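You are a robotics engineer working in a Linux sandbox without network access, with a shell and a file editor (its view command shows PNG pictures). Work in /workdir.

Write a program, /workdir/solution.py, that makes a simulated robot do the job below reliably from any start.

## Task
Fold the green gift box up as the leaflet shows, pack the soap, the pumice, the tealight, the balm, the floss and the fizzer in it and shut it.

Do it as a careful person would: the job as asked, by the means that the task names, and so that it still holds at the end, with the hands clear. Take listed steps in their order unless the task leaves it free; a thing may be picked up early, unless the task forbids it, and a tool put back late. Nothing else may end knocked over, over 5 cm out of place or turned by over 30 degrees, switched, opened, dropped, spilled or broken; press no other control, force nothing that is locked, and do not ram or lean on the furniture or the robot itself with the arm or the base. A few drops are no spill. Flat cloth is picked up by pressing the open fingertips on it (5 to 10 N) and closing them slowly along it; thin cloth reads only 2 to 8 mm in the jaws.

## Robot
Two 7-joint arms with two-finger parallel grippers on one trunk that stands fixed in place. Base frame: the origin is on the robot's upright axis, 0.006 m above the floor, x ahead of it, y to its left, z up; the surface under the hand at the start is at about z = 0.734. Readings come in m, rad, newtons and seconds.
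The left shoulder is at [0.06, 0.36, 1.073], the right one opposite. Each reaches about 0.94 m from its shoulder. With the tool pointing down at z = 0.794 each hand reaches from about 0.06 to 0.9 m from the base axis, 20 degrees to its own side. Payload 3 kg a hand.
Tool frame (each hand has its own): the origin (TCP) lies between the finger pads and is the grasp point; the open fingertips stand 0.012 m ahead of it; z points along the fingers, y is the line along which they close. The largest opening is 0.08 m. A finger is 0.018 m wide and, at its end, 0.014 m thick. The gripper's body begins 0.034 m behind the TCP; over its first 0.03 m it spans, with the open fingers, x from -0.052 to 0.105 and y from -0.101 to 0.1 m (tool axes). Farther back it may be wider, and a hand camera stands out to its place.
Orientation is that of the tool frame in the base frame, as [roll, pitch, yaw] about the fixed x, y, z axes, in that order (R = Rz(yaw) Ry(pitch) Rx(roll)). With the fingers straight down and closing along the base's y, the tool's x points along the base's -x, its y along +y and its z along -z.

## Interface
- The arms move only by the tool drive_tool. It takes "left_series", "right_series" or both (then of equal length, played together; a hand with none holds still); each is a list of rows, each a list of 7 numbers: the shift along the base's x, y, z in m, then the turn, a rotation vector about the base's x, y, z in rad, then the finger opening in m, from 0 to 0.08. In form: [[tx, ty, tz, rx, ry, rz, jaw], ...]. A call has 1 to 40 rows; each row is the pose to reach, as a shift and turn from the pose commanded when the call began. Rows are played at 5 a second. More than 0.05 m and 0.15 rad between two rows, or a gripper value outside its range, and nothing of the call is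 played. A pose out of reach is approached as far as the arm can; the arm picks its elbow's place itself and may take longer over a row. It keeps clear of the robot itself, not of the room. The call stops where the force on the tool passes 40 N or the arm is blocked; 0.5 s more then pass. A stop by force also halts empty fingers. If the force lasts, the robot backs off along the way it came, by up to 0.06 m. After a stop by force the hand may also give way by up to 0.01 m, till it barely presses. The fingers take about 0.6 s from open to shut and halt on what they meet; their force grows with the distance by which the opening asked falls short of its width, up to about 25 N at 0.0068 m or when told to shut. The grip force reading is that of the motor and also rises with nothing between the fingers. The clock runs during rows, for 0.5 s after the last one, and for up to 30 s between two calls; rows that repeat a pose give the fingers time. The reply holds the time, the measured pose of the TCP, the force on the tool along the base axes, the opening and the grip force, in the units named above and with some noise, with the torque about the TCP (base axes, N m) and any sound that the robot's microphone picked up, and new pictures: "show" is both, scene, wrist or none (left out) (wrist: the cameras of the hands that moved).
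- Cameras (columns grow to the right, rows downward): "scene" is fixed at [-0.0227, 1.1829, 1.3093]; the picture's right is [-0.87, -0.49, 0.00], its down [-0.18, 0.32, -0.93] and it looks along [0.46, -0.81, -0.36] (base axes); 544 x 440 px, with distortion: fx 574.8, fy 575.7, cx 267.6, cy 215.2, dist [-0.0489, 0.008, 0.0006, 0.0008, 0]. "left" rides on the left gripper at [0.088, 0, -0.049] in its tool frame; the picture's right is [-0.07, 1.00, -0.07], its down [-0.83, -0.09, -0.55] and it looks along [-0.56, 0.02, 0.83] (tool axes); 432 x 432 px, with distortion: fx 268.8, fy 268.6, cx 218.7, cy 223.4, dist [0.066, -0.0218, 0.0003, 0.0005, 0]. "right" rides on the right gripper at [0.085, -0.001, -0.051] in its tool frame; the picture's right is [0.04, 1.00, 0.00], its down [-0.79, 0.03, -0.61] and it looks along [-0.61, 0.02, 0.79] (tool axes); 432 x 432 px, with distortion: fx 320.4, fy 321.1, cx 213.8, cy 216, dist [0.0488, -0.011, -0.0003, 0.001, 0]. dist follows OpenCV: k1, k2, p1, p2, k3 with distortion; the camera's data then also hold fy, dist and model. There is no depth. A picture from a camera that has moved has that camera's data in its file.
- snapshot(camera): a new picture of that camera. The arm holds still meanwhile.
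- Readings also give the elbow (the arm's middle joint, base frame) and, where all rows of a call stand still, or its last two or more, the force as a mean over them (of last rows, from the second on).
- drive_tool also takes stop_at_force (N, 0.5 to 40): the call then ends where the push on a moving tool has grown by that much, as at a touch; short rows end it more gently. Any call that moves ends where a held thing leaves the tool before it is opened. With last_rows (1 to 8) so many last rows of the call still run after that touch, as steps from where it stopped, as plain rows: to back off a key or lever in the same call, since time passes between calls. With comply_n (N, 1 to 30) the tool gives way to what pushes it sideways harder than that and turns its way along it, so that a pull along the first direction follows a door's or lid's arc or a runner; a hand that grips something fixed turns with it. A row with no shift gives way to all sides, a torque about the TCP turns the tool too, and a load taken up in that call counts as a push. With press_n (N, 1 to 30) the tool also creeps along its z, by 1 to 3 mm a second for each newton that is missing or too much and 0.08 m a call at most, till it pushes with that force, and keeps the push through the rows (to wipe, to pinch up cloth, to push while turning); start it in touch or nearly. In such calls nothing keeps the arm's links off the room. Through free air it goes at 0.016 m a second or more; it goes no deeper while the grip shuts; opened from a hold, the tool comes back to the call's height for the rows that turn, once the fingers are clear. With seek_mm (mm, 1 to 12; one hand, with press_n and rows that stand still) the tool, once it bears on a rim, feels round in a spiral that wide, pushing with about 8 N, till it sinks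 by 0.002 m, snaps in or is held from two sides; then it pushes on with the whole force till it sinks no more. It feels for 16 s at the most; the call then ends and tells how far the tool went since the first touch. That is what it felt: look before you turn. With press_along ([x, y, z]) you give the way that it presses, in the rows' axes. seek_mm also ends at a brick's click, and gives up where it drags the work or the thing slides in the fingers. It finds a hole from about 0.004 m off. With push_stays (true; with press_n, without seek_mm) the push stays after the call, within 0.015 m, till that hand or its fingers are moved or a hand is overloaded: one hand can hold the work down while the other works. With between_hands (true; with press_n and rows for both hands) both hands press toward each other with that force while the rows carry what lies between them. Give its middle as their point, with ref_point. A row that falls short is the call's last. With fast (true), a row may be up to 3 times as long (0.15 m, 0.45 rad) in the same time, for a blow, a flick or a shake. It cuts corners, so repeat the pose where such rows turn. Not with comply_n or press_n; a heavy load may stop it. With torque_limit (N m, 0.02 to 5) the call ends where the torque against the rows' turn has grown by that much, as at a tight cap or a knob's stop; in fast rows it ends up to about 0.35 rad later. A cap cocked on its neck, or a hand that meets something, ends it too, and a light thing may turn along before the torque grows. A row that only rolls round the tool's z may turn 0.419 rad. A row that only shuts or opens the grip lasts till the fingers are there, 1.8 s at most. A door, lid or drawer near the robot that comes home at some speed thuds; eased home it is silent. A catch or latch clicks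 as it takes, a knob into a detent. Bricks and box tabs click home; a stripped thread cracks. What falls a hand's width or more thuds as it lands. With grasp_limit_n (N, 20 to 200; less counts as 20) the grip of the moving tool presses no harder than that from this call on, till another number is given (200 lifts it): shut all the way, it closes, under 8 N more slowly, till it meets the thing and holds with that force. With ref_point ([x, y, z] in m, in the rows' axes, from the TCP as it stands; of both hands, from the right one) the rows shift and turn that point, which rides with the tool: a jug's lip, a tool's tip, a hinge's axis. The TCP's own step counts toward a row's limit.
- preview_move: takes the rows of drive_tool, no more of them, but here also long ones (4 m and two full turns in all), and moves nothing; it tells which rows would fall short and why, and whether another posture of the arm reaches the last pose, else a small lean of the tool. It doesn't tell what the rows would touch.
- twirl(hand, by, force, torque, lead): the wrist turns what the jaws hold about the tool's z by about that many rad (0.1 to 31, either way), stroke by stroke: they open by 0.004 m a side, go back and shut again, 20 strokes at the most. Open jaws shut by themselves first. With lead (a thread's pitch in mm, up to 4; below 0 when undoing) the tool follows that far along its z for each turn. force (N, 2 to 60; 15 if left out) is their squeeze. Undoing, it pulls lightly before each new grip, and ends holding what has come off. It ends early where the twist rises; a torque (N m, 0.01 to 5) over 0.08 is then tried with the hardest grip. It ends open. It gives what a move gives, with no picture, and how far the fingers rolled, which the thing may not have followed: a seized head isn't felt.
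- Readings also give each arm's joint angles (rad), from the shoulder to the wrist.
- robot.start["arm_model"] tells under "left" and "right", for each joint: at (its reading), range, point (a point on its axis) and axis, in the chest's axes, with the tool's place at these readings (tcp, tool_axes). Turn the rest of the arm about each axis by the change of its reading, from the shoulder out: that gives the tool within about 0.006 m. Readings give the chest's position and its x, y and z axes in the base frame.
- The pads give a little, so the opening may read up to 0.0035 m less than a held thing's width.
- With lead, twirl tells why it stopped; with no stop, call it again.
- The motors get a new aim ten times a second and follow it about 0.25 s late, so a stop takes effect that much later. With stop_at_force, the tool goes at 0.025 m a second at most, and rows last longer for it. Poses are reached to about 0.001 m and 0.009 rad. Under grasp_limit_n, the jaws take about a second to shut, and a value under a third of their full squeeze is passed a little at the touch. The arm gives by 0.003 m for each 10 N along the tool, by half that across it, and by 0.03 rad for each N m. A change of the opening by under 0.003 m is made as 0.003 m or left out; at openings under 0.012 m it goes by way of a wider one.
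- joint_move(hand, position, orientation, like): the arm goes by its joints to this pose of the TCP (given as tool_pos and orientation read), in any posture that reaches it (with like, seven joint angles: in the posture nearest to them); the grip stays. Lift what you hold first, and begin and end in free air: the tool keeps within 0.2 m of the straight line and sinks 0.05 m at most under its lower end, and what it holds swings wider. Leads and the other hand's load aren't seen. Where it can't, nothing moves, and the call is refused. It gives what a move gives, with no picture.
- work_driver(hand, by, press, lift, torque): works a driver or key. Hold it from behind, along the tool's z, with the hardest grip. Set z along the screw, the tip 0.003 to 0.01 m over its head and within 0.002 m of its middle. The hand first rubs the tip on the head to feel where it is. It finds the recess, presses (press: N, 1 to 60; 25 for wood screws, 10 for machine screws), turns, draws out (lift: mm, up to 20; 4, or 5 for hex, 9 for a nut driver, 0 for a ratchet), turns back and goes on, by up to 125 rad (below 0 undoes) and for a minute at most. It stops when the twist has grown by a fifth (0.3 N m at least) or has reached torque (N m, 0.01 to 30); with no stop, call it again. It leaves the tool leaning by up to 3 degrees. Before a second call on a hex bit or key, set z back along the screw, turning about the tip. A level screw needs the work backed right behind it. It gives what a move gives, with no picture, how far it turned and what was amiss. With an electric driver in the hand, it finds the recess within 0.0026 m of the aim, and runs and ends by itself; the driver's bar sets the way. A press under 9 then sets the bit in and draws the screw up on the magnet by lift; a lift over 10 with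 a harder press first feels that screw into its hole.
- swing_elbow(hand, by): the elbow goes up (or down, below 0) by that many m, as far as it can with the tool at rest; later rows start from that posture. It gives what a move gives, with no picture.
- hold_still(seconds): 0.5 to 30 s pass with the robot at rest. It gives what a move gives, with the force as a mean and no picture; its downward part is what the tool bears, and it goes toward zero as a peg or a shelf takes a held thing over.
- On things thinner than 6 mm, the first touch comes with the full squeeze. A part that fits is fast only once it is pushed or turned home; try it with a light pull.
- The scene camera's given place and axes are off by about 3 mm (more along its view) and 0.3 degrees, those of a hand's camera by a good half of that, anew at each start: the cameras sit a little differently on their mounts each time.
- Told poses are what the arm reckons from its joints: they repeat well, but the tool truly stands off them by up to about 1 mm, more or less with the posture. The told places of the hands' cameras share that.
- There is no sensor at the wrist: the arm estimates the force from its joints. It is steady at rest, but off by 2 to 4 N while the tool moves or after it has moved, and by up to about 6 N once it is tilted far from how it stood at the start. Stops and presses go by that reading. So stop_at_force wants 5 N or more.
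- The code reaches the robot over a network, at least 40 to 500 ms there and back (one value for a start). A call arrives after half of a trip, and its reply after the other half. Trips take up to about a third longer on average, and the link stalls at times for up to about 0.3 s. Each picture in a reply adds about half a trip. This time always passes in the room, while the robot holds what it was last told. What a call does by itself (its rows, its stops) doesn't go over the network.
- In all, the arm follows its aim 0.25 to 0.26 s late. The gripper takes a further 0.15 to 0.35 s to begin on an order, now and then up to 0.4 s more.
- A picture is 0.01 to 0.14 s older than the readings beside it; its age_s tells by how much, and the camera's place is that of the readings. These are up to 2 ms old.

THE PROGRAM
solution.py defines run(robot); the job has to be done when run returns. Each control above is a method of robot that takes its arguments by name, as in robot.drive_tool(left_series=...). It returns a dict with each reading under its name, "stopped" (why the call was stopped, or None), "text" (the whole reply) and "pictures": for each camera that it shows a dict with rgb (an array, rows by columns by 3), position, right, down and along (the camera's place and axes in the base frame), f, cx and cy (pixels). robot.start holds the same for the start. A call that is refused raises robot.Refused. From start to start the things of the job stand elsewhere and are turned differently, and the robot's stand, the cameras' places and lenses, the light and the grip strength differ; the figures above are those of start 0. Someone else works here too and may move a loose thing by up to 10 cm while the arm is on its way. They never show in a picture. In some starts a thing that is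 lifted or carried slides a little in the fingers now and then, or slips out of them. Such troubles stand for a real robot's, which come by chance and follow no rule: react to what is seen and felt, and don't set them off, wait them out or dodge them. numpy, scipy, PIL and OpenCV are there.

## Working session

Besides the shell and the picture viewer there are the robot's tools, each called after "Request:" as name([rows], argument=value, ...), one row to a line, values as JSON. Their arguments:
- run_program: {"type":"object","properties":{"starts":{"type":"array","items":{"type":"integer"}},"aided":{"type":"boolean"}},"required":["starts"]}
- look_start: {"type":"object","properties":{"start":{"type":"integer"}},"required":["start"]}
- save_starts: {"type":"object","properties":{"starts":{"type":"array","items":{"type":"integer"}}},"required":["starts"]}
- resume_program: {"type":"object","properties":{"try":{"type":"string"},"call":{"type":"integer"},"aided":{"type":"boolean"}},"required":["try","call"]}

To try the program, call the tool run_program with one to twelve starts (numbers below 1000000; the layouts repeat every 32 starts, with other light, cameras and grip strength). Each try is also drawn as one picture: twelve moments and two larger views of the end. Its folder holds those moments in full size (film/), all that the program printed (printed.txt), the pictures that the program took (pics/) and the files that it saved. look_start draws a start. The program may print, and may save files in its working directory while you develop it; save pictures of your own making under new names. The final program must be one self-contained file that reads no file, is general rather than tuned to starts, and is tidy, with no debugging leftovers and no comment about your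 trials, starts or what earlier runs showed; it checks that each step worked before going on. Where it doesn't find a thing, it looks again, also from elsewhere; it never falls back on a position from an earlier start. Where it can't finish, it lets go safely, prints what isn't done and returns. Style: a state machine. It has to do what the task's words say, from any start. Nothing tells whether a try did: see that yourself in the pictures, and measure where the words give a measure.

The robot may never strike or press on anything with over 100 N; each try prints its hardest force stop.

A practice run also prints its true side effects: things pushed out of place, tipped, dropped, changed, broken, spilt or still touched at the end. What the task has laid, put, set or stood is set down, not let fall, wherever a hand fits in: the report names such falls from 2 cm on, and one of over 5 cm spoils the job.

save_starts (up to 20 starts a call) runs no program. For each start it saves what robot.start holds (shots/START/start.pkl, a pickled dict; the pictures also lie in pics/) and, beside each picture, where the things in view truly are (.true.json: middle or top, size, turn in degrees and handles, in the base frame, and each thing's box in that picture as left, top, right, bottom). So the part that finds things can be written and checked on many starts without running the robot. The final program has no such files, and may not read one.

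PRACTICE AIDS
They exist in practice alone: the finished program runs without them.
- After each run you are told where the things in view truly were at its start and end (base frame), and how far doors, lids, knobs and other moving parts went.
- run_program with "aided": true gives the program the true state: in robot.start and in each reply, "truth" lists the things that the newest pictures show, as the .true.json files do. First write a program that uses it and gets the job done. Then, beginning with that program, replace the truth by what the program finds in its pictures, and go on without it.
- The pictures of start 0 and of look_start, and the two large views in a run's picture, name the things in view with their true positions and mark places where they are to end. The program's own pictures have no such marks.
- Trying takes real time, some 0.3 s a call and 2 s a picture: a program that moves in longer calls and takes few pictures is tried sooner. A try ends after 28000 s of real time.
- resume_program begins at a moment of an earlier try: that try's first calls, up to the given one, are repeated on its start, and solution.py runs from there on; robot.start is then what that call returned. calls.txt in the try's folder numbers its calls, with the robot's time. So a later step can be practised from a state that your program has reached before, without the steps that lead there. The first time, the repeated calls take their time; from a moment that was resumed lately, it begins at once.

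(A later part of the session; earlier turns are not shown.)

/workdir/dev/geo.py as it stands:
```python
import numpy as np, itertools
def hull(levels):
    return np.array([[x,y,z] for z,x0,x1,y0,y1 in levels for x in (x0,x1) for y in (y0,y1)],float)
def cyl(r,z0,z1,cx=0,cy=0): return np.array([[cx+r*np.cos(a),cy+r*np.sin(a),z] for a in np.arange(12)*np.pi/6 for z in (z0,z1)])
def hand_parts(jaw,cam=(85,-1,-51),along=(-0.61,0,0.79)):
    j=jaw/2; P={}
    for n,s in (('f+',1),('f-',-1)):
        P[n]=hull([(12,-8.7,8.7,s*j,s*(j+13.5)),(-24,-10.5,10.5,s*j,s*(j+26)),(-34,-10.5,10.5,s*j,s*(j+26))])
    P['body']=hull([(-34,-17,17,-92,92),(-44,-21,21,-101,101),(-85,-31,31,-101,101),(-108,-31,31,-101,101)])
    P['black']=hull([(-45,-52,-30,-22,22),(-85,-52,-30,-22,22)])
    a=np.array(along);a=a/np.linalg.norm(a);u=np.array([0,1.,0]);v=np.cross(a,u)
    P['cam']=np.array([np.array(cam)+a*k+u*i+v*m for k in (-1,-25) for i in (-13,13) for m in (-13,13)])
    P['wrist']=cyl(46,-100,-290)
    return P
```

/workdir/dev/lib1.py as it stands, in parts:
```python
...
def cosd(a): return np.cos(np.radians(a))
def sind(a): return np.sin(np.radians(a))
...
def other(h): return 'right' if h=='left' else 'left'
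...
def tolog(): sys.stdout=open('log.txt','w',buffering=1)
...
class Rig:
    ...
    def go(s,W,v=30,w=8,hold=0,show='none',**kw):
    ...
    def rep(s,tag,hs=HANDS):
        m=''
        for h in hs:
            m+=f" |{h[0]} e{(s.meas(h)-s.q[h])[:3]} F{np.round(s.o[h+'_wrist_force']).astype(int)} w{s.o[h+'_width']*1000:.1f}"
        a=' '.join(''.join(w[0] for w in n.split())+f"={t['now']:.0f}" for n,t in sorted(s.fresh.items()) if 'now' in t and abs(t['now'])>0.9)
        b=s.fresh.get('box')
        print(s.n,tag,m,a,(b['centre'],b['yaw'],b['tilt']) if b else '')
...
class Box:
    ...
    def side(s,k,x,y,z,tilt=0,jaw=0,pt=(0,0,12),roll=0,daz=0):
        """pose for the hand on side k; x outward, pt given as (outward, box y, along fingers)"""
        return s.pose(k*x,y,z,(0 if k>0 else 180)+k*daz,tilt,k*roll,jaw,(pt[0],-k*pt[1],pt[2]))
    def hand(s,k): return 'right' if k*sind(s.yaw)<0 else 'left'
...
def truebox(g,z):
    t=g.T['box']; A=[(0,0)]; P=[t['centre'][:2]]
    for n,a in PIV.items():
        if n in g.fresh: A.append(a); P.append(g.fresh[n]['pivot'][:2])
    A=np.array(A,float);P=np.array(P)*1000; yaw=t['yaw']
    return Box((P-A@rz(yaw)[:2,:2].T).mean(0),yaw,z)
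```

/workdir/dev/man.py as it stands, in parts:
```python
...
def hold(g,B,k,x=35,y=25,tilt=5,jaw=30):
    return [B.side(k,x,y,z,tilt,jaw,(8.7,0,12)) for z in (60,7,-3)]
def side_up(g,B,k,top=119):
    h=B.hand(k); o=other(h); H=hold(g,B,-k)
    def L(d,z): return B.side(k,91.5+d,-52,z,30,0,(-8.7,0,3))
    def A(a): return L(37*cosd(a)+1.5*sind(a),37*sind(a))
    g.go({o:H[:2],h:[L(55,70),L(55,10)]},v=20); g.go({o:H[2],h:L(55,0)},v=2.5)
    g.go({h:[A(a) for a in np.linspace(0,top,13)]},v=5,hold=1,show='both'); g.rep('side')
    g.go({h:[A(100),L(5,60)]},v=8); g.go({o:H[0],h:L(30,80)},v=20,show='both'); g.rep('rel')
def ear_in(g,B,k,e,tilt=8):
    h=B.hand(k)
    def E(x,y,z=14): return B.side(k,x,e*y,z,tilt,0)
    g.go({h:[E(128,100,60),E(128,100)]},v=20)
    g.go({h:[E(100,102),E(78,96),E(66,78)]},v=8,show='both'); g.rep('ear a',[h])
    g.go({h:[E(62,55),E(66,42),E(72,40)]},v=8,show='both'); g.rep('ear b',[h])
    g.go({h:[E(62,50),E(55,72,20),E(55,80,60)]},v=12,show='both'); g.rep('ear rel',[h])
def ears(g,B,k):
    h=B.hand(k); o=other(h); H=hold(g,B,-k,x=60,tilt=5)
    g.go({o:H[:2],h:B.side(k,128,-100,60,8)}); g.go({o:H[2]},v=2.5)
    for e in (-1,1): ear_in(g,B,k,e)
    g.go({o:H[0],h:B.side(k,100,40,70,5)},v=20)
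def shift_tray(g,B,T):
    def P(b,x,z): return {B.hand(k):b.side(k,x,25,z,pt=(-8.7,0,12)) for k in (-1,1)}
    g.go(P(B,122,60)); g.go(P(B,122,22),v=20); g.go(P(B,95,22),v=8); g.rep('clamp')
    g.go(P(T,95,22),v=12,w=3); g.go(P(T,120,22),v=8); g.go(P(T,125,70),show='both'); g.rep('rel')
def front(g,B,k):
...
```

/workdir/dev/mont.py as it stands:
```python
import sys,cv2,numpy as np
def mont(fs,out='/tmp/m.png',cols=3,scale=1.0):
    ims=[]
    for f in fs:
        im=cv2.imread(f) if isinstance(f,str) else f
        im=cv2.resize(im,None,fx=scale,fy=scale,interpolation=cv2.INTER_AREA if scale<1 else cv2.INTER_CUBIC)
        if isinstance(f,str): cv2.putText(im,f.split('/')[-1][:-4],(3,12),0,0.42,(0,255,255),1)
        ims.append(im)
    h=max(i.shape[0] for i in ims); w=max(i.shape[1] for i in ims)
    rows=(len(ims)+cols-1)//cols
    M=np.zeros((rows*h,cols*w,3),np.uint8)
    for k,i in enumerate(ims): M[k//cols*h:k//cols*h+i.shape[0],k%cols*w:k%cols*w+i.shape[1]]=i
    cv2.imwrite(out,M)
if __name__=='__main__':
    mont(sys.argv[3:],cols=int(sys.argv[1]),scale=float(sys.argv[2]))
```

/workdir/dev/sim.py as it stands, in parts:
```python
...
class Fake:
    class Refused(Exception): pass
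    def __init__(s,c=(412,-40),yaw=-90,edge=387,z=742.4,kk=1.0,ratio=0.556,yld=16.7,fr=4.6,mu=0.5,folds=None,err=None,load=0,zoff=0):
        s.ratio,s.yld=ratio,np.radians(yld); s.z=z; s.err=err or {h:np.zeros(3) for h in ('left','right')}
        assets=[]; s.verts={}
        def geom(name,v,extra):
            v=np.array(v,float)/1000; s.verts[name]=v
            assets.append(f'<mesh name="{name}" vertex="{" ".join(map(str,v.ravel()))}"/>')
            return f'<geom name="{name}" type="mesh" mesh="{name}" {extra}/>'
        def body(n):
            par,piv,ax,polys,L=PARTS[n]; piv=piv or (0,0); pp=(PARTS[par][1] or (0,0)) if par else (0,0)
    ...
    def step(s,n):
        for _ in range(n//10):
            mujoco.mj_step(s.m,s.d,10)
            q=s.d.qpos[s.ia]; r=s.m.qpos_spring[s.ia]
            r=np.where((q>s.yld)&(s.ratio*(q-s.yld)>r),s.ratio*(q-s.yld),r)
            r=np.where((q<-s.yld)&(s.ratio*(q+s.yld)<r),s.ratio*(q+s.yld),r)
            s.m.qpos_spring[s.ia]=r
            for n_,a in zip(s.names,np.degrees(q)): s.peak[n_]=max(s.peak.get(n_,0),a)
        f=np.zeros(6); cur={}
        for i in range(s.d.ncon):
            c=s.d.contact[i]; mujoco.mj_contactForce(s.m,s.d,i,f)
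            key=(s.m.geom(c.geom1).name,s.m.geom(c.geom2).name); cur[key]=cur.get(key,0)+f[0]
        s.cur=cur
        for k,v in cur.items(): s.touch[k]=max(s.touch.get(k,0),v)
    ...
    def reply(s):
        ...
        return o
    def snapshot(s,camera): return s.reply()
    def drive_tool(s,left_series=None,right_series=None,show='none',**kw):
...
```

Request:
resume_program(try="015_start2", call=17, aided=true)

```text
start 2: the program ran to its end; ended at 130 s after 23 calls; force stops 0; side effects: gift is still touched; gift left side is still touched; picture: runs/019_start2/film.png
truly, at the start (base frame, m): green gift box middle [0.565, -0.05, 0.744], turned -91.0 degrees; soap middle [0.594, -0.245, 0.751], turned -68.0 degrees; green gift box inside top [0.567, -0.05, 0.745], turned -91.0 degrees; pumice middle [0.498, -0.224, 0.752], turned -56.0 degrees; tealight middle [0.531, -0.448, 0.751], turned 33.0 degrees; balm middle [0.578, 0.2, 0.752], turned -120.0 degrees; floss middle [0.712, 0.224, 0.751], turned -158.0 degrees; fizzer middle [0.531, 0.302, 0.752], turned -125.0 degrees; green gift box right front ear middle [0.479, -0.159, 0.744], turned to 0.0 degrees (shut 90.0, open 0.0); green gift box right side middle [0.563, -0.161, 0.744], turned to 0.0 degrees (shut 90.0, open 0.0); green gift box front wall middle [0.482, -0.049, 0.744], turned to -0.0 degrees (shut 90.0, open 0.0); green gift box wall top middle [0.459, -0.048, 0.744], turned to -0.0 degrees (shut 90.0, open 0.0); green gift box inner wall middle [0.437, -0.048, 0.744], turned to 0.0 degrees (shut 90.0, open 0.0); green gift box right back ear middle [0.645, -0.162, 0.744], turned to 0.0 degrees (shut 90.0, open 0.0); green gift box left front ear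 middle [0.482, 0.062, 0.744], turned to 0.0 degrees (shut 90.0, open 0.0); green gift box left side middle [0.567, 0.061, 0.744], turned to 0.0 degrees (shut 90.0, open 0.0)
truly, at the end (base frame, m): green gift box middle [0.415, -0.039, 0.744], turned -90.0 degrees; soap middle [0.594, -0.245, 0.751], turned -68.0 degrees; green gift box inside top [0.416, -0.039, 0.745], turned -90.0 degrees; balm middle [0.578, 0.2, 0.752], turned -120.0 degrees; floss middle [0.712, 0.224, 0.751], turned -158.0 degrees; fizzer middle [0.531, 0.302, 0.752], turned -125.0 degrees; green gift box left side middle [0.416, 0.067, 0.757], turned to 44.4 degrees (shut 90.0, open 0.0); green gift box right side middle [0.414, -0.137, 0.761], turned to 68.0 degrees (shut 90.0, open 0.0); green gift box right back ear middle [0.496, -0.138, 0.761], turned to 0.0 degrees (shut 90.0, open 0.0); green gift box back wall middle [0.498, -0.039, 0.744], turned to 0.0 degrees (shut 90.0, open 0.0); green gift box left back ear middle [0.498, 0.066, 0.756], turned to -1.4 degrees (shut 90.0, open 0.0); green gift box left front ear middle [0.331, 0.067, 0.757], turned to -1.4 degrees (shut 90.0, open 0.0); green gift box right front ear middle [0.33, -0.137, 0.761], turned to 0.0 degrees (shut 90.0, open 0.0); green gift box front wall middle [0.331, -0.038, 0.744], turned to -0.2 degrees (shut 90.0, open 0.0); green gift box wall top middle [0.309, -0.038, 0.744], turned to -0.0 degrees (shut 90.0, open 0.0); green gift box lid middle [0.576, -0.04, 0.744], turned to -0.0 degrees (shut 90.0, open 0.0)
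truly, parts that move: green gift box right front ear turns from 90 (shut) to 0 (open) degrees: 0 at the start, 0 to 0 on the way, 0 at the end; green gift box right side turns from 90 (shut) to 0 (open) degrees: 0 at the start, 0 to 68 on the way, 68 at the end; green gift box front wall turns from 90 (shut) to 0 (open) degrees: -0 at the start, -0.2 to -0 on the way, -0.2 at the end; green gift box wall top turns from 90 (shut) to 0 (open) degrees: -0 at the start, -0 to -0 on the way, -0 at the end; green gift box inner wall turns from 90 (shut) to 0 (open) degrees: 0 at the start, 0 to 0 on the way, 0 at the end; green gift box right back ear turns from 90 (shut) to 0 (open) degrees: 0 at the start, 0 to 0 on the way, 0 at the end; green gift box left front ear turns from 90 (shut) to 0 (open) degrees: 0 at the start, -1.4 to 0.4 on the way, -1.4 at the end; green gift box left side turns from 90 (shut) to 0 (open) degrees: 0 at the start, 0 to 134.4 on the way, 44.4 at the end
```

```bash
/workdir/dev/l 1 70
```

```text
== 019_start2/
[413.2 -39.4 742.4] -90.0
3 a  |l e[-0.8  0.   0.6] F[-1  2  0] w0.0 lbe=-1 lfe=-1 ls=134 rs=68 
4 rel 0  lbe=-1 lfe=-1 ls=45 rs=68 ([0.414, -0.039, 0.744], -90.0, 0)
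5 a  |l e[-0.2  0.1  0.5] F[0 4 1] w0.0 lbe=-1 lfe=-1 ls=134 rs=68 ([0
6 rel 0  lbe=-1 lfe=-1 ls=45 rs=68 ([0.414, -0.039, 0.744], -90.0, 0)
7 a  |l e[0.3 0.6 0.4] F[-1  3  1] w0.0 lbe=-1 lfe=-1 ls=133 rs=68 ([0
8 rel 0  lbe=-1 lfe=-1 ls=46 rs=68 ([0.414, -0.039, 0.744], -90.0, 0)
9 a  |l e[0.1 0.2 0.6] F[0 3 1] w0.0 lbe=-1 lfe=-1 ls=133 rs=68 ([0.41
10 rel 0  lbe=-1 lfe=-1 ls=45 rs=68 ([0.414, -0.039, 0.744], -90.0, 0)
11 a  |l e[0.3 0.5 0.8] F[1 3 0] w0.0 lbe=-1 lfe=-1 ls=133 rs=68 ([0.4
12 rel 3  lbe=-1 lfe=-1 ls=46 rs=68 ([0.415, -0.039, 0.744], -90.0, 0)
13 a  |l e[0.2 0.2 0.5] F[0 1 4] w0.0 lbe=-1 lfe=-1 ls=133 rs=68 ([0.4
14 rel 10  lbe=-1 lfe=-1 ls=45 rs=68 ([0.414, -0.039, 0.744], -90.0, 0
15 a  |l e[0.  0.7 0.6] F[-1  3  2] w0.0 lbe=-1 lfe=-1 ls=133 rs=68 ([
16 rel 30  lbe=-1 lfe=-1 ls=45 rs=68 ([0.415, -0.039, 0.744], -90.0, 0
17 a  |l e[0.3 0.2 0.2] F[-1  2  3] w0.0 lbe=-1 lfe=-1 ls=134 rs=68 ([
18 rel 0  lbe=-1 lfe=-1 ls=45 rs=68 ([0.415, -0.039, 0.744], -90.0, 0)
19 a  |l e[0.1 0.2 0.4] F[1 1 1] w0.0 lbe=-1 lfe=-1 ls=134 rs=68 ([0.4
20 rel 0  lbe=-1 lfe=-1 ls=44 rs=68 ([0.415, -0.039, 0.744], -90.0, 0)
```

```bash
cd /workdir; ls runs/019_start2/pics | head; python dev/mont.py 3 1 $(ls runs/019_start2/pics/*_left.png | sed -n '2,3p') $(ls runs/018_start2/pics/*_left.png | tail -1)
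```

```text
025_left.json
025_left.png
025_right.json
025_right.png
025_scene.json
025_scene.png
028_left.json
028_left.png
028_scene.json
028_scene.png
```

View /tmp/m.png

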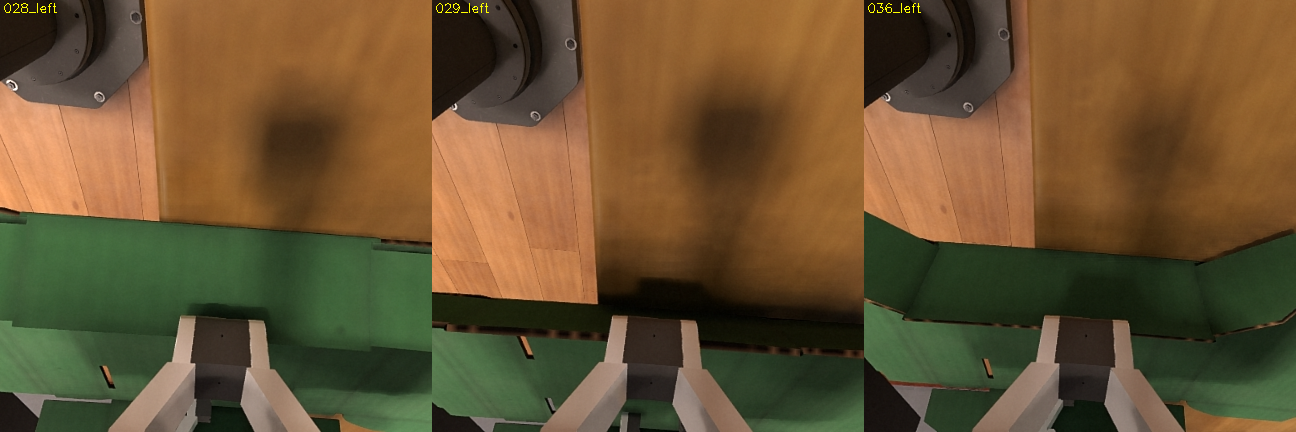

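```bash
cd /workdir; cat > solution.py <<'E'
import sys; sys.path.insert(0,'/workdir/dev')
from man import *
def run(robot):
    tolog()
    g=Rig(robot); B=truebox(g,742.4); print(B.c,B.yaw)
    k=-1; h=B.hand(k); o=other(h); H=hold(g,B,-k,x=62)
    def L(x,z): return B.side(k,x,10,z,10,0,(-8.7,0,12))
    g.go({o:H[:2],h:[L(115,70),L(115,28)]},v=20); g.go({o:H[2]},v=2.5)
    for t,x,z in ((0,68,24),(0,68,24),(0,68,24),(20,68,24),(0,76,12),(0,74,9),(0,72,6),(0,62,20),(0,60,16),(0,58,12)):
        g.go({h:[L(100,28),L(90,z+8),L(x,z)]},v=5,show='both'); g.rep(f'a {x} {z}',[h])
        if t: robot.hold_still(seconds=t)
        g.go({h:[L(90,z+10),L(115,28)]},v=8,show='both'); g.rep(f'rel {t}',[])
E
```

```text
(no output)
```

Request:
resume_program(try="015_start2", call=17, aided=true)

```text
start 2: the program ran to its end; ended at 120 s after 23 calls; force stops 0; side effects: gift is still touched; picture: runs/020_start2/film.png
truly, at the start (base frame, m): green gift box middle [0.565, -0.05, 0.744], turned -91.0 degrees; soap middle [0.594, -0.245, 0.751], turned -68.0 degrees; green gift box inside top [0.567, -0.05, 0.745], turned -91.0 degrees; pumice middle [0.498, -0.224, 0.752], turned -56.0 degrees; tealight middle [0.531, -0.448, 0.751], turned 33.0 degrees; balm middle [0.578, 0.2, 0.752], turned -120.0 degrees; floss middle [0.712, 0.224, 0.751], turned -158.0 degrees; fizzer middle [0.531, 0.302, 0.752], turned -125.0 degrees; green gift box right front ear middle [0.479, -0.159, 0.744], turned to 0.0 degrees (shut 90.0, open 0.0); green gift box right side middle [0.563, -0.161, 0.744], turned to 0.0 degrees (shut 90.0, open 0.0); green gift box front wall middle [0.482, -0.049, 0.744], turned to -0.0 degrees (shut 90.0, open 0.0);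 green gift box wall top middle [0.459, -0.048, 0.744], turned to -0.0 degrees (shut 90.0, open 0.0); green gift box inner wall middle [0.437, -0.048, 0.744], turned to 0.0 degrees (shut 90.0, open 0.0); green gift box right back ear middle [0.645, -0.162, 0.744], turned to 0.0 degrees (shut 90.0, open 0.0); green gift box left front ear middle [0.482, 0.062, 0.744], turned to 0.0 degrees (shut 90.0, open 0.0); green gift box left side middle [0.567, 0.061, 0.744], turned to 0.0 degrees (shut 90.0, open 0.0)
truly, at the end (base frame, m): green gift box middle [0.415, -0.046, 0.744], turned -90.0 degrees; soap middle [0.594, -0.245, 0.751], turned -68.0 degrees; green gift box inside top [0.416, -0.046, 0.745], turned -90.0 degrees; balm middle [0.578, 0.2, 0.752], turned -120.0 degrees; floss middle [0.712, 0.224, 0.751], turned -158.0 degrees; fizzer middle [0.531, 0.302, 0.752], turned -125.0 degrees; green gift box left side middle [0.414, 0.048, 0.763], turned to 84.1 degrees (shut 90.0, open 0.0); green gift box right side middle [0.415, -0.144, 0.761], turned to 67.9 degrees (shut 90.0, open 0.0); green gift box right back ear middle [0.498, -0.144, 0.761], turned to 0.0 degrees (shut 90.0, open 0.0); green gift box back wall middle [0.498, -0.045, 0.744], turned to 0.0 degrees (shut 90.0, open 0.0); green gift box left back ear middle [0.496, 0.051, 0.762], turned to -8.1 degrees (shut 90.0, open 0.0); green gift box left front ear middle [0.33, 0.051, 0.762], turned to -8.1 degrees (shut 90.0, open 0.0); green gift box front wall middle [0.331, -0.046, 0.744], turned to -0.2 degrees (shut 90.0, open 0.0); green gift box right front ear middle [0.331, -0.145, 0.761], turned to 0.0 degrees (shut 90.0, open 0.0); green gift box wall top middle [0.309, -0.046, 0.744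], turned to -0.0 degrees (shut 90.0, open 0.0); green gift box lid middle [0.576, -0.045, 0.744], turned to -0.0 degrees (shut 90.0, open 0.0)
truly, parts that move: green gift box right front ear turns from 90 (shut) to 0 (open) degrees: 0 at the start, 0 to 0 on the way, 0 at the end; green gift box right side turns from 90 (shut) to 0 (open) degrees: 0 at the start, 0 to 68 on the way, 67.9 at the end; green gift box front wall turns from 90 (shut) to 0 (open) degrees: -0 at the start, -0.2 to -0 on the way, -0.2 at the end; green gift box wall top turns from 90 (shut) to 0 (open) degrees: -0 at the start, -0 to -0 on the way, -0 at the end; green gift box inner wall turns from 90 (shut) to 0 (open) degrees: 0 at the start, 0 to 0 on the way, 0 at the end; green gift box right back ear turns from 90 (shut) to 0 (open) degrees: 0 at the start, 0 to 0 on the way, 0 at the end; green gift box left front ear turns from 90 (shut) to 0 (open) degrees: 0 at the start, -20.9 to 0.4 on the way, -8.1 at the end; green gift box left side turns from 90 (shut) to 0 (open) degrees: 0 at the start, 0 to 144.3 on the way, 84.1 at the end
```

```bash
/workdir/dev/l 1 90
```

```text
== 020_start2/
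[413.2 -39.4 742.4] -90.0
3 a 68 24  |l e[-0.2  1.7 -0.1] F[-1  8  1] w0.0 lbe=-2 lfe=-2 ls=135 rs=68 ([0.413, -0.03
4 rel 0  lbe=-1 lfe=-1 ls=72 rs=68 ([0.413, -0.039, 0.744], -90.0, 0)
5 a 68 24  |l e[0.  1.6 0.1] F[-2  7  0] w0.0 lbe=-2 lfe=-2 ls=136 rs=68 ([0.414, -0.039, 
6 rel 0  lbe=-1 lfe=-1 ls=74 rs=68 ([0.414, -0.039, 0.744], -90.0, 0)
7 a 68 24  |l e[0.6 1.6 0.2] F[2 7 1] w0.0 lbe=-2 lfe=-2 ls=135 rs=68 ([0.414, -0.039, 0.7
8 rel 0  lbe=-1 lfe=-1 ls=76 rs=68 ([0.414, -0.039, 0.744], -90.0, 0)
9 a 68 24  |l e[-0.1  1.3  0.3] F[ 1  6 -1] w0.0 lbe=-2 lfe=-2 ls=136 rs=68 ([0.414, -0.03
10 rel 20  lbe=-1 lfe=-1 ls=81 rs=68 ([0.414, -0.04, 0.744], -90.0, 0)
11 a 76 12  |l e[0.2 3.3 1.6] F[-4 12  3] w0.0 lbe=-3 lfe=-3 ls=136 rs=68 ([0.414, -0.04, 
12 rel 0  lbe=-1 lfe=-1 ls=81 rs=68 ([0.414, -0.04, 0.744], -90.0, 0)
13 a 74 9  |l e[0.8 4.8 2.9] F[-2 16  9] w0.0 lbe=-5 lfe=-5 ls=138 rs=68 ([0.415, -0.041, 
14 rel 0  ls=81 rs=68 ([0.415, -0.041, 0.744], -90.0, 0)
15 a 72 6  |l e[0.8 7.4 3.6] F[-2 22 11] w0.0 lbe=-6 lfe=-6 ls=138 rs=68 ([0.415, -0.043, 
16 rel 0  ls=82 rs=68 ([0.415, -0.041, 0.744], -90.0, 0)
17 a 62 20  |l e[0.1 5.3 0.5] F[ 0 16  4] w0.0 lbe=-10 lfe=-10 ls=140 rs=68 ([0.414, -0.04
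18 rel 0  ls=82 rs=68 ([0.414, -0.041, 0.744], -90.0, 0)
19 a 60 16  |l e[0.6 7.7 0.6] F[-3 23  6] w0.0 lbe=-15 lfe=-15 ls=142 rs=68 ([0.415, -0.04
20 rel 0  lbe=-5 lfe=-5 ls=83 rs=68 ([0.414, -0.042, 0.744], -90.0, 0)
21 a 58 12  |l e[1.1 8.4 2.1] F[-3 23  8] w0.0 lbe=-21 lfe=-21 ls=144 rs=68 ([0.415, -0.04
22 rel 0  lbe=-8 lfe=-8 ls=84 rs=68 ([0.415, -0.046, 0.744], -90.0, 0)
```

```bash
cd /workdir
python - <<'E'
s=open('dev/man.py').read()
s=s.replace("top=119","top=121").replace("g.rep('side')\n","g.rep('side')\n    g.r.hold_still(seconds=12)\n")
open('dev/man.py','w').write(s)
s=open('dev/sim.py').read()
s=s.replace("ratio=0.556","ratio=0.53").replace("            s.m.qpos_spring[s.ia]=r\n","            r=r+np.where(q>s.yld,np.maximum(0,(s.ratio+0.113)*(q-s.yld)-r)*0.01/6,0)\n            s.m.qpos_spring[s.ia]=r\n").replace("    def snapshot(","    def hold_still(s,seconds): s.step(int(seconds*1000)); return s.reply()\n    def snapshot(")
open('dev/sim.py','w').write(s)
E
cat > solution.py <<'E'
import sys; sys.path.insert(0,'/workdir/dev')
from man import *
def run(robot):
    tolog()
    g=Rig(robot); B=truebox(g,742.4)
    for k in (-1,1): side_up(g,B,k)
    B=truebox(g,742.4); print(B.c,B.yaw)
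    for k in (1,-1): ears(g,B,k)
    B=truebox(g,742.4)
    shift_tray(g,B,Box((387+108,-40),-90,742.4)); B=truebox(g,742.4); print(B.c,B.yaw)
    front(g,B,-1)
E
```

```text
(no output)
```

Request:
resume_program(try="015_start2", call=7, aided=true)

```text
start 2: the program crashed; ended at 87 s after 21 calls; force stops 1, the hardest at 52 N; side effects: gift is still touched; picture: runs/021_start2/film.png
truly, at the start (base frame, m): green gift box middle [0.565, -0.05, 0.744], turned -91.0 degrees; soap middle [0.594, -0.245, 0.751], turned -68.0 degrees; green gift box inside top [0.567, -0.05, 0.745], turned -91.0 degrees; pumice middle [0.498, -0.224, 0.752], turned -56.0 degrees; tealight middle [0.531, -0.448, 0.751], turned 33.0 degrees; balm middle [0.578, 0.2, 0.752], turned -120.0 degrees; floss middle [0.712, 0.224, 0.751], turned -158.0 degrees; fizzer middle [0.531, 0.302, 0.752], turned -125.0 degrees; green gift box right front ear middle [0.479, -0.159, 0.744], turned to 0.0 degrees (shut 90.0, open 0.0); green gift box right side middle [0.563, -0.161, 0.744], turned to 0.0 degrees (shut 90.0, open 0.0); green gift box front wall middle [0.482, -0.049, 0.744], turned to -0.0 degrees (shut 90.0, open 0.0); green gift box wall top middle [0.459, -0.048, 0.744], turned to -0.0 degrees (shut 90.0, open 0.0); green gift box inner wall middle [0.437, -0.048, 0.744], turned to 0.0 degrees (shut 90.0, open 0.0); green gift box right back ear middle [0.645, -0.162, 0.744], turned to 0.0 degrees (shut 90.0, open 0.0); green gift box left front ear middle [0.482, 0.062, 0.744], turned to 0.0 degrees (shut 90.0, open 0.0); green gift box left side middle [0.567, 0.061, 0.744], turned to 0.0 degrees (shut 90.0, open 0.0)
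truly, at the end (base frame, m): green gift box middle [0.413, -0.018, 0.744], turned -85.0 degrees; soap middle [0.594, -0.245, 0.751], turned -68.0 degrees; green gift box inside top [0.414, -0.017, 0.745], turned -85.0 degrees; pumice middle [0.498, -0.224, 0.752], turned -56.0 degrees; balm middle [0.578, 0.2, 0.752], turned -120.0 degrees; floss middle [0.712, 0.224, 0.751], turned -158.0 degrees; fizzer middle [0.531, 0.302, 0.752], turned -125.0 degrees; green gift box right back ear middle [0.501, -0.098, 0.763], turned to 17.6 degrees (shut 90.0, open 0.0); green gift box back wall middle [0.496, -0.01, 0.744], turned to -0.0 degrees (shut 90.0, open 0.0); green gift box left side middle [0.404, 0.077, 0.763], turned to 79.1 degrees (shut 90.0, open 0.0); green gift box left back ear middle [0.487, 0.084, 0.762], turned to 0.0 degrees (shut 90.0, open 0.0); green gift box right lid wing middle [0.585, -0.104, 0.744], turned to 0.0 degrees (shut 90.0, open 0.0); green gift box right side middle [0.421, -0.112, 0.763], turned to 80.4 degrees (shut 90.0, open 0.0); green gift box front wall middle [0.33, -0.025, 0.743], turned to -1.7 degrees (shut 90.0, open 0.0); green gift box left front ear middle [0.32, 0.07, 0.762], turned to 0.1 degrees (shut 90.0, open 0.0); green gift box lid middle [0.573, -0.004, 0.744], turned to 0.0 degrees (shut 90.0, open 0.0)
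truly, parts that move: green gift box right front ear turns from 90 (shut) to 0 (open) degrees: 0 at the start, -1.3 to 140.1 on the way, 71.7 at the end; green gift box right side turns from 90 (shut) to 0 (open) degrees: 0 at the start, -0.1 to 135 on the way, 80.4 at the end; green gift box front wall turns from 90 (shut) to 0 (open) degrees: -0 at the start, -2.2 to -0 on the way, -1.7 at the end; green gift box wall top turns from 90 (shut) to 0 (open) degrees: -0 at the start, -0 to -0 on the way, -0 at the end; green gift box inner wall turns from 90 (shut) to 0 (open) degrees: 0 at the start, 0 to 0 on the way, -0 at the end; green gift box right back ear turns from 90 (shut) to 0 (open) degrees: 0 at the start, -1.4 to 17.6 on the way, 17.6 at the end; green gift box left front ear turns from 90 (shut) to 0 (open) degrees: 0 at the start, 0 to 0.1 on the way, 0.1 at the end; green gift box left side turns from 90 (shut) to 0 (open) degrees: 0 at the start, -0.1 to 133.6 on the way, 79.1 at the end
Traceback (most recent call last):
  File "solution.py", line 8, in run
    for k in (1,-1): ears(g,B,k)
                     ~~~~^^^^^^^
  File "/workdir/dev/man.py", line 31, in ears
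    for e in (-1,1): ear_in(g,B,k,e)
                     ~~~~~~^^^^^^^^^
  File "/workdir/dev/man.py", line 25, in ear_in
    g.go({h:[E(100,102),E(78,96),E(66,78)]},v=8,show='both'); g.rep('ear a',[h])
    ~~~~^^^^^^^^^^^^^^^^^^^^^^^^^^^^^^^^^^^^^^^^^^^^^^^^^^^^
  File "/workdir/dev/lib1.py", line 60, in go
    s.r.snapshot(camera='scene'); raise Stop('stop')
                                  ^^^^^^^^^^^^^^^^^^
lib1.Stop: stop
```

```bash
/workdir/dev/l | grep -v "ear [ab]" | sed 's/|r e[^w]*w[0-9.]*//'
```

```text
== 021_start2/
3 side  |l e[ 0.2  1.7 -0.2] F[-2  5  1] w0.0  ls=134 ([0.413, -0.04, 0.744], -90.0, 0)
5 rel  |l e[ 0.6  0.6 -0.5] F[-3 -2  0] w0.0  ls=79 ([0.413, -0.04, 0.744], -90.0, 0)
8 side  |l e[1.7 0.7 5.3] F[-2  5 13] w30.1  ls=79 rs=135 ([0.414, -0.039, 0.744], -90.0, 0)
10 rel  |l e[0.7 0.3 0.2] F[ 0 -1 -1] w30.0  ls=79 rbe=-1 rs=80 ([0.414, -0.039, 0.744], -90.0, 0)
[414.2 -39.4 742.4] -90.0
16 ear rel   fw=-2 ls=79 rfe=72 rs=80 ([0.427, -0.038, 0.744], -83.0, 0)
   STOPPED 18 stopped in row 10 (left hand): the force on the tool passed its limit at 52 N (the readings are from after the stop); the commanded pose is now the measured one
```

```bash
cd /workdir; dev/l | grep "ear [ab]"; python dev/mont.py 3 1 $(ls runs/021_start2/pics/*_right.png | tail -4 | head -3)
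```

```text
14 ear a  |r e[-1.6 -1.6  1.2] F[-5 -6  6] w0.0 fw=-2 ls=79 rfe=82 rs=92 ([0.416, -0.039, 0.744], -90.0, 0)
15 ear b  |r e[ 0.2 -0.3  0. ] F[-2 -1  1] w0.0 fw=-2 ls=79 rfe=140 rs=80 ([0.427, -0.038, 0.744], -83.0, 0)
```

View /tmp/m.png

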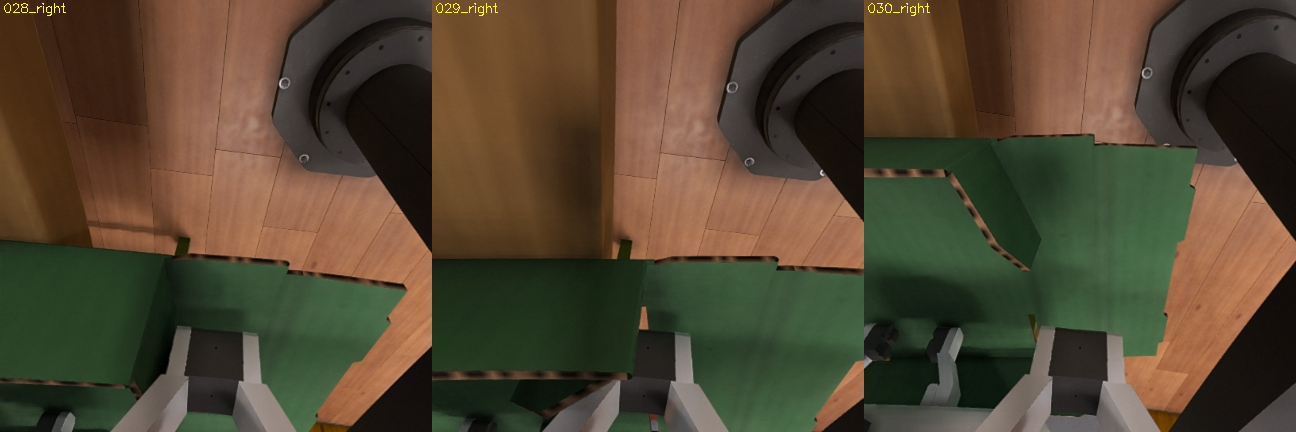

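```bash
cd /workdir; python - <<'E'
s=open('dev/man.py').read()
a=s.index('def ear_in'); b=s.index('def ears')
s=s[:a]+'''def ear_in(g,B,k,e,tilt=8):
    h=B.hand(k)
    def E(a,r,c,z=34,hx=95): return B.side(k,hx-r*sind(a)+1.5*cosd(a),e*(61+r*cosd(a)+1.5*sind(a)),z,tilt,0,(c*8.7,-e*19,-4))
    g.go({h:[E(0,34,-1,80,116),E(0,34,-1,32,116)]},v=20)
    g.go({h:[E(0,36,-1,32),E(30,38,-1,32),E(60,37,-1,33),E(90,35,-1,35)]},v=8,show='both'); g.rep('ear a',[h])
    g.go({h:[E(105,19,1,36),E(125,27,1,35),E(145,31,1),E(160,32,1)]},v=8,show='both',hold=10); g.rep('ear b',[h])
    g.go({h:[E(120,33,1),E(80,33,1,38),E(70,35,1,80)]},v=12,show='both'); g.rep('ear rel',[h])
'''+s[b:]
open('dev/man.py','w').write(s)
E
cat > solution.py <<'E'
import sys; sys.path.insert(0,'/workdir/dev')
from man import *
def run(robot):
    tolog()
    g=Rig(robot); B=truebox(g,742.4)
    shift_tray(g,B,Box((387+108,-40),-90,742.4)); B=truebox(g,742.4); print(B.c,B.yaw)
    for k in (1,-1): ears(g,B,k)
    B=truebox(g,742.4)
    shift_tray(g,B,B); B=truebox(g,742.4); print(B.c,B.yaw)
    front(g,B,-1)
E
grep -n hold_still runs/021_start2/calls.txt
```

```text
11:11 39.2 s hold_still
17:17 66.0 s hold_still
```

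Request:
resume_program(try="021_start2", call=19, aided=true)

```text
start 2: the program crashed; ended at 169 s after 47 calls; force stops 1, the hardest at 42 N; side effects: gift is still touched; gift back is still touched; gift inner is still touched; picture: runs/022_start2/film.png
truly, at the start (base frame, m): green gift box middle [0.565, -0.05, 0.744], turned -91.0 degrees; soap middle [0.594, -0.245, 0.751], turned -68.0 degrees; green gift box inside top [0.567, -0.05, 0.745], turned -91.0 degrees; pumice middle [0.498, -0.224, 0.752], turned -56.0 degrees; tealight middle [0.531, -0.448, 0.751], turned 33.0 degrees; balm middle [0.578, 0.2, 0.752], turned -120.0 degrees; floss middle [0.712, 0.224, 0.751], turned -158.0 degrees; fizzer middle [0.531, 0.302, 0.752], turned -125.0 degrees; green gift box right front ear middle [0.479, -0.159, 0.744], turned to 0.0 degrees (shut 90.0, open 0.0); green gift box right side middle [0.563, -0.161, 0.744], turned to 0.0 degrees (shut 90.0, open 0.0); green gift box front wall middle [0.482, -0.049, 0.744], turned to -0.0 degrees (shut 90.0, open 0.0); green gift box wall top middle [0.459, -0.048, 0.744], turned to -0.0 degrees (shut 90.0, open 0.0); green gift box inner wall middle [0.437, -0.048, 0.744], turned to 0.0 degrees (shut 90.0, open 0.0); green gift box right back ear middle [0.645, -0.162, 0.744], turned to 0.0 degrees (shut 90.0, open 0.0); green gift box left front ear middle [0.482, 0.062, 0.744], turned to 0.0 degrees (shut 90.0, open 0.0); green gift box left side middle [0.567, 0.061, 0.744], turned to 0.0 degrees (shut 90.0, open 0.0)
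truly, at the end (base frame, m): green gift box middle [0.569, -0.068, 0.744], turned -101.0 degrees; green gift box inside top [0.571, -0.069, 0.745], turned -101.0 degrees; pumice middle [0.498, -0.224, 0.752], turned -56.0 degrees; balm middle [0.578, 0.2, 0.752], turned -120.0 degrees; floss middle [0.712, 0.224, 0.751], turned -158.0 degrees; fizzer middle [0.531, 0.302, 0.752], turned -125.0 degrees; green gift box back wall middle [0.651, -0.084, 0.744], turned to -0.0 degrees (shut 90.0, open 0.0); green gift box inner wall middle [0.482, -0.052, 0.802], turned to -0.0 degrees (shut 90.0, open 0.0); green gift box wall top middle [0.49, -0.053, 0.782], turned to 0.2 degrees (shut 90.0, open 0.0); green gift box left front ear middle [0.523, 0.02, 0.771], turned to 87.9 degrees (shut 90.0, open 0.0); green gift box left back ear middle [0.646, -0.001, 0.77], turned to 83.9 degrees (shut 90.0, open 0.0); green gift box right back ear middle [0.617, -0.159, 0.77], turned to 82.2 degrees (shut 90.0, open 0.0); green gift box front wall middle [0.499, -0.055, 0.761], turned to 66.4 degrees (shut 90.0, open 0.0); green gift box left side middle [0.588, 0.03, 0.761], turned to 63.9 degrees (shut 90.0, open 0.0); green gift box right side middle [0.551, -0.166, 0.761], turned to 64.7 degrees (shut 90.0, open 0.0); green gift box lid middle [0.728, -0.098, 0.744], turned to 0.0 degrees (shut 90.0, open 0.0)
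truly, parts that move: green gift box right front ear turns from 90 (shut) to 0 (open) degrees: 0 at the start, -1.3 to 145.7 on the way, 80.4 at the end; green gift box right side turns from 90 (shut) to 0 (open) degrees: 0 at the start, -0.1 to 135 on the way, 64.7 at the end; green gift box front wall turns from 90 (shut) to 0 (open) degrees: -0 at the start, -0 to 108.4 on the way, 66.4 at the end; green gift box wall top turns from 90 (shut) to 0 (open) degrees: -0 at the start, -0.3 to 8.4 on the way, 0.2 at the end; green gift box inner wall turns from 90 (shut) to 0 (open) degrees: 0 at the start, -0.2 to 2.9 on the way, -0 at the end; green gift box right back ear turns from 90 (shut) to 0 (open) degrees: 0 at the start, -1.5 to 148.8 on the way, 82.2 at the end; green gift box left front ear turns from 90 (shut) to 0 (open) degrees: 0 at the start, 0 to 150.6 on the way, 87.9 at the end; green gift box left side turns from 90 (shut) to 0 (open) degrees: 0 at the start, -0.1 to 133.6 on the way, 63.9 at the end
Traceback (most recent call last):
  File "solution.py", line 10, in run
    front(g,B,-1)
    ~~~~~^^^^^^^^
  File "/workdir/dev/man.py", line 48, in front
    g.go({h:[F(y,z)]},v=4,show='both'); g.rep(f'd{z}')
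    ~~~~^^^^^^^^^^^^^^^^^^^^^^^^^^^^^^
  File "/workdir/dev/lib1.py", line 60, in go
    s.r.snapshot(camera='scene'); raise Stop('stop')
                                  ^^^^^^^^^^^^^^^^^^
lib1.Stop: stop
```

```bash
/workdir/dev/l | sed 's/|r e[^w]*w[0-9.]*//'
```

```text
== 022_start2/
3 clamp  |l e[ 0.4 -0.5 -0.5] F[0 0 0] w0.0  ls=88 rbe=-1 rs=86 ([0.414, -0.039, 0.744], -90.0, 0)
6 rel  |l e[-0.1  0.2 -1.5] F[-1 -1 -1] w0.0  ls=79 rbe=-1 rs=80 ([0.492, -0.039, 0.744], -91.0, 0)
[492.  -39.2 742.4] -91.0
10 ear a   ls=79 rfe=83 rs=83 ([0.493, -0.04, 0.744], -90.0, 0)
11 ear b   ls=79 rfe=146 rs=75 ([0.493, -0.04, 0.744], -90.0, 0)
12 ear rel   ls=79 rfe=80 rs=75 ([0.493, -0.04, 0.744], -90.0, 0)
14 ear a   ls=79 rbe=89 rfe=80 rs=82 ([0.493, -0.04, 0.744], -91.0, 0)
15 ear b   ls=79 rbe=149 rfe=80 rs=76 ([0.493, -0.04, 0.744], -91.0, 0)
16 ear rel   ls=79 rbe=83 rs=75 ([0.493, -0.04, 0.744], -91.0, 0)
21 ear a  |l e[-0.2 -0.2 -0.7] F[-2  1 -1] w0.0 lfe=83 ls=84 rbe=82 rs=75 ([0.494, -0.04, 0.744], -91.0, 0)
22 ear b  |l e[-0.9 -0.3 -0.2] F[-2 -2 -1] w0.0 lfe=150 ls=72 rbe=82 rs=75 ([0.494, -0.039, 0.744], -91.0, 0)
23 ear rel  |l e[-0.7 -0.4 -1. ] F[-1  0 -1] w0.0 lfe=83 ls=72 rbe=82 rfe=80 rs=75 ([0.494, -0.039, 0.744], -91.0, 0)
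25 ear a  |l e[ 0.   0.1 -0.6] F[0 1 0] w0.0 lbe=89 lfe=83 ls=83 rbe=82 rfe=80 rs=75 ([0.494, -0.039, 0.744], -91.0, 0)
26 ear b  |l e[-0.3 -0.1 -0.9] F[ 0  0 -2] w0.0 lbe=153 lfe=83 ls=74 rbe=82 rfe=80 rs=75 ([0.494, -0.039, 0.744], -91.0, 0)
27 ear rel  |l e[-0.2  0.1 -0. ] F[-1  0 -3] w0.0 lbe=84 ls=74 rbe=82 rfe=80 rs=75 ([0.494, -0.039, 0.744], -91.0, 0)
31 clamp  |l e[-0.2  0.1 -0.7] F[-1  0 -1] w0.0  lbe=84 lfe=83 ls=86 rbe=82 rfe=80 rs=88 ([0.494, -0.04, 0.744], -91.0, 0)
34 rel  |l e[-0.2 -0.  -0.6] F[-3 -1  0] w0.0  lbe=84 lfe=83 ls=80 rbe=82 rfe=80 rs=80 ([0.494, -0.04, 0.744], -91.0, 0)
[494.  -39.5 742.4] -91.0
37 f1  |l e[-1.6  1.4 -1.4] F[-8  4  1] w33.5  bw=6 iw=2 lbe=84 lfe=83 rbe=82 wt=4 ([0.498, -0.041, 0.75], -91.0, 6)
38 f2  |l e[-0.9 -0.1 -0.4] F[-5  3 -2] w33.7  bw=1 iw=2 lbe=84 lfe=90 ls=79 rbe=82 wt=4 ([0.497, -0.04, 0.745], -91.0, 1)
39 f3  |l e[-1.8  1.1 -0.5] F[-10   6   2] w33.2  fw=99 iw=2 lfe=129 ls=72 rbe=82 wt=6 ([0.5, -0.04, 0.744], -92.0, 0)
40 f4  |l e[-2.4  2.7 -1.6] F[-8  9  0] w33.2  bw=2 fw=104 iw=2 lbe=84 lfe=145 ls=69 rbe=82 wt=6 ([0.504, -0.048, 0.746], -91.0, 2)
41 d50  |l e[-2.2  2.3 -0.8] F[-10   8   0] w33.0  fw=108 iw=3 lbe=84 lfe=151 ls=65 rbe=82 wt=8 ([0.52, -0.058, 0.744], -95.0, 0)
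42 d46  |l e[0.3 0.1 2.1] F[-3  3  4] w33.7  fw=108 iw=2 lbe=84 lfe=145 ls=63 rbe=82 wt=5 ([0.52, -0.058, 0.744], -95.0, 0)
43 d42  |l e[ 0.2 -0.8  1.8] F[-3  1  4] w33.7  fw=104 iw=2 lbe=84 lfe=134 ls=63 rbe=82 wt=3 ([0.52, -0.058, 0.744], -95.0, 0)
44 d34  |l e[-0.1 -1.1  2.9] F[-5  1  5] w33.6  fw=104 iw=2 lbe=84 lfe=134 ls=63 rbe=82 wt=2 ([0.52, -0.058, 0.744], -95.0, 0)
45 d24  |l e[ 3.  -1.6  9.8] F[-2  2 19] w33.5  fw=107 lbe=84 lfe=145 ls=63 rbe=82 ([0.52, -0.058, 0.744], -95.0, 0)
   STOPPED 46 stopped in row 3 (left hand): the force on the tool passed its limit at 42 N (the readings are from after the stop); the commanded pose is now the measured one
```

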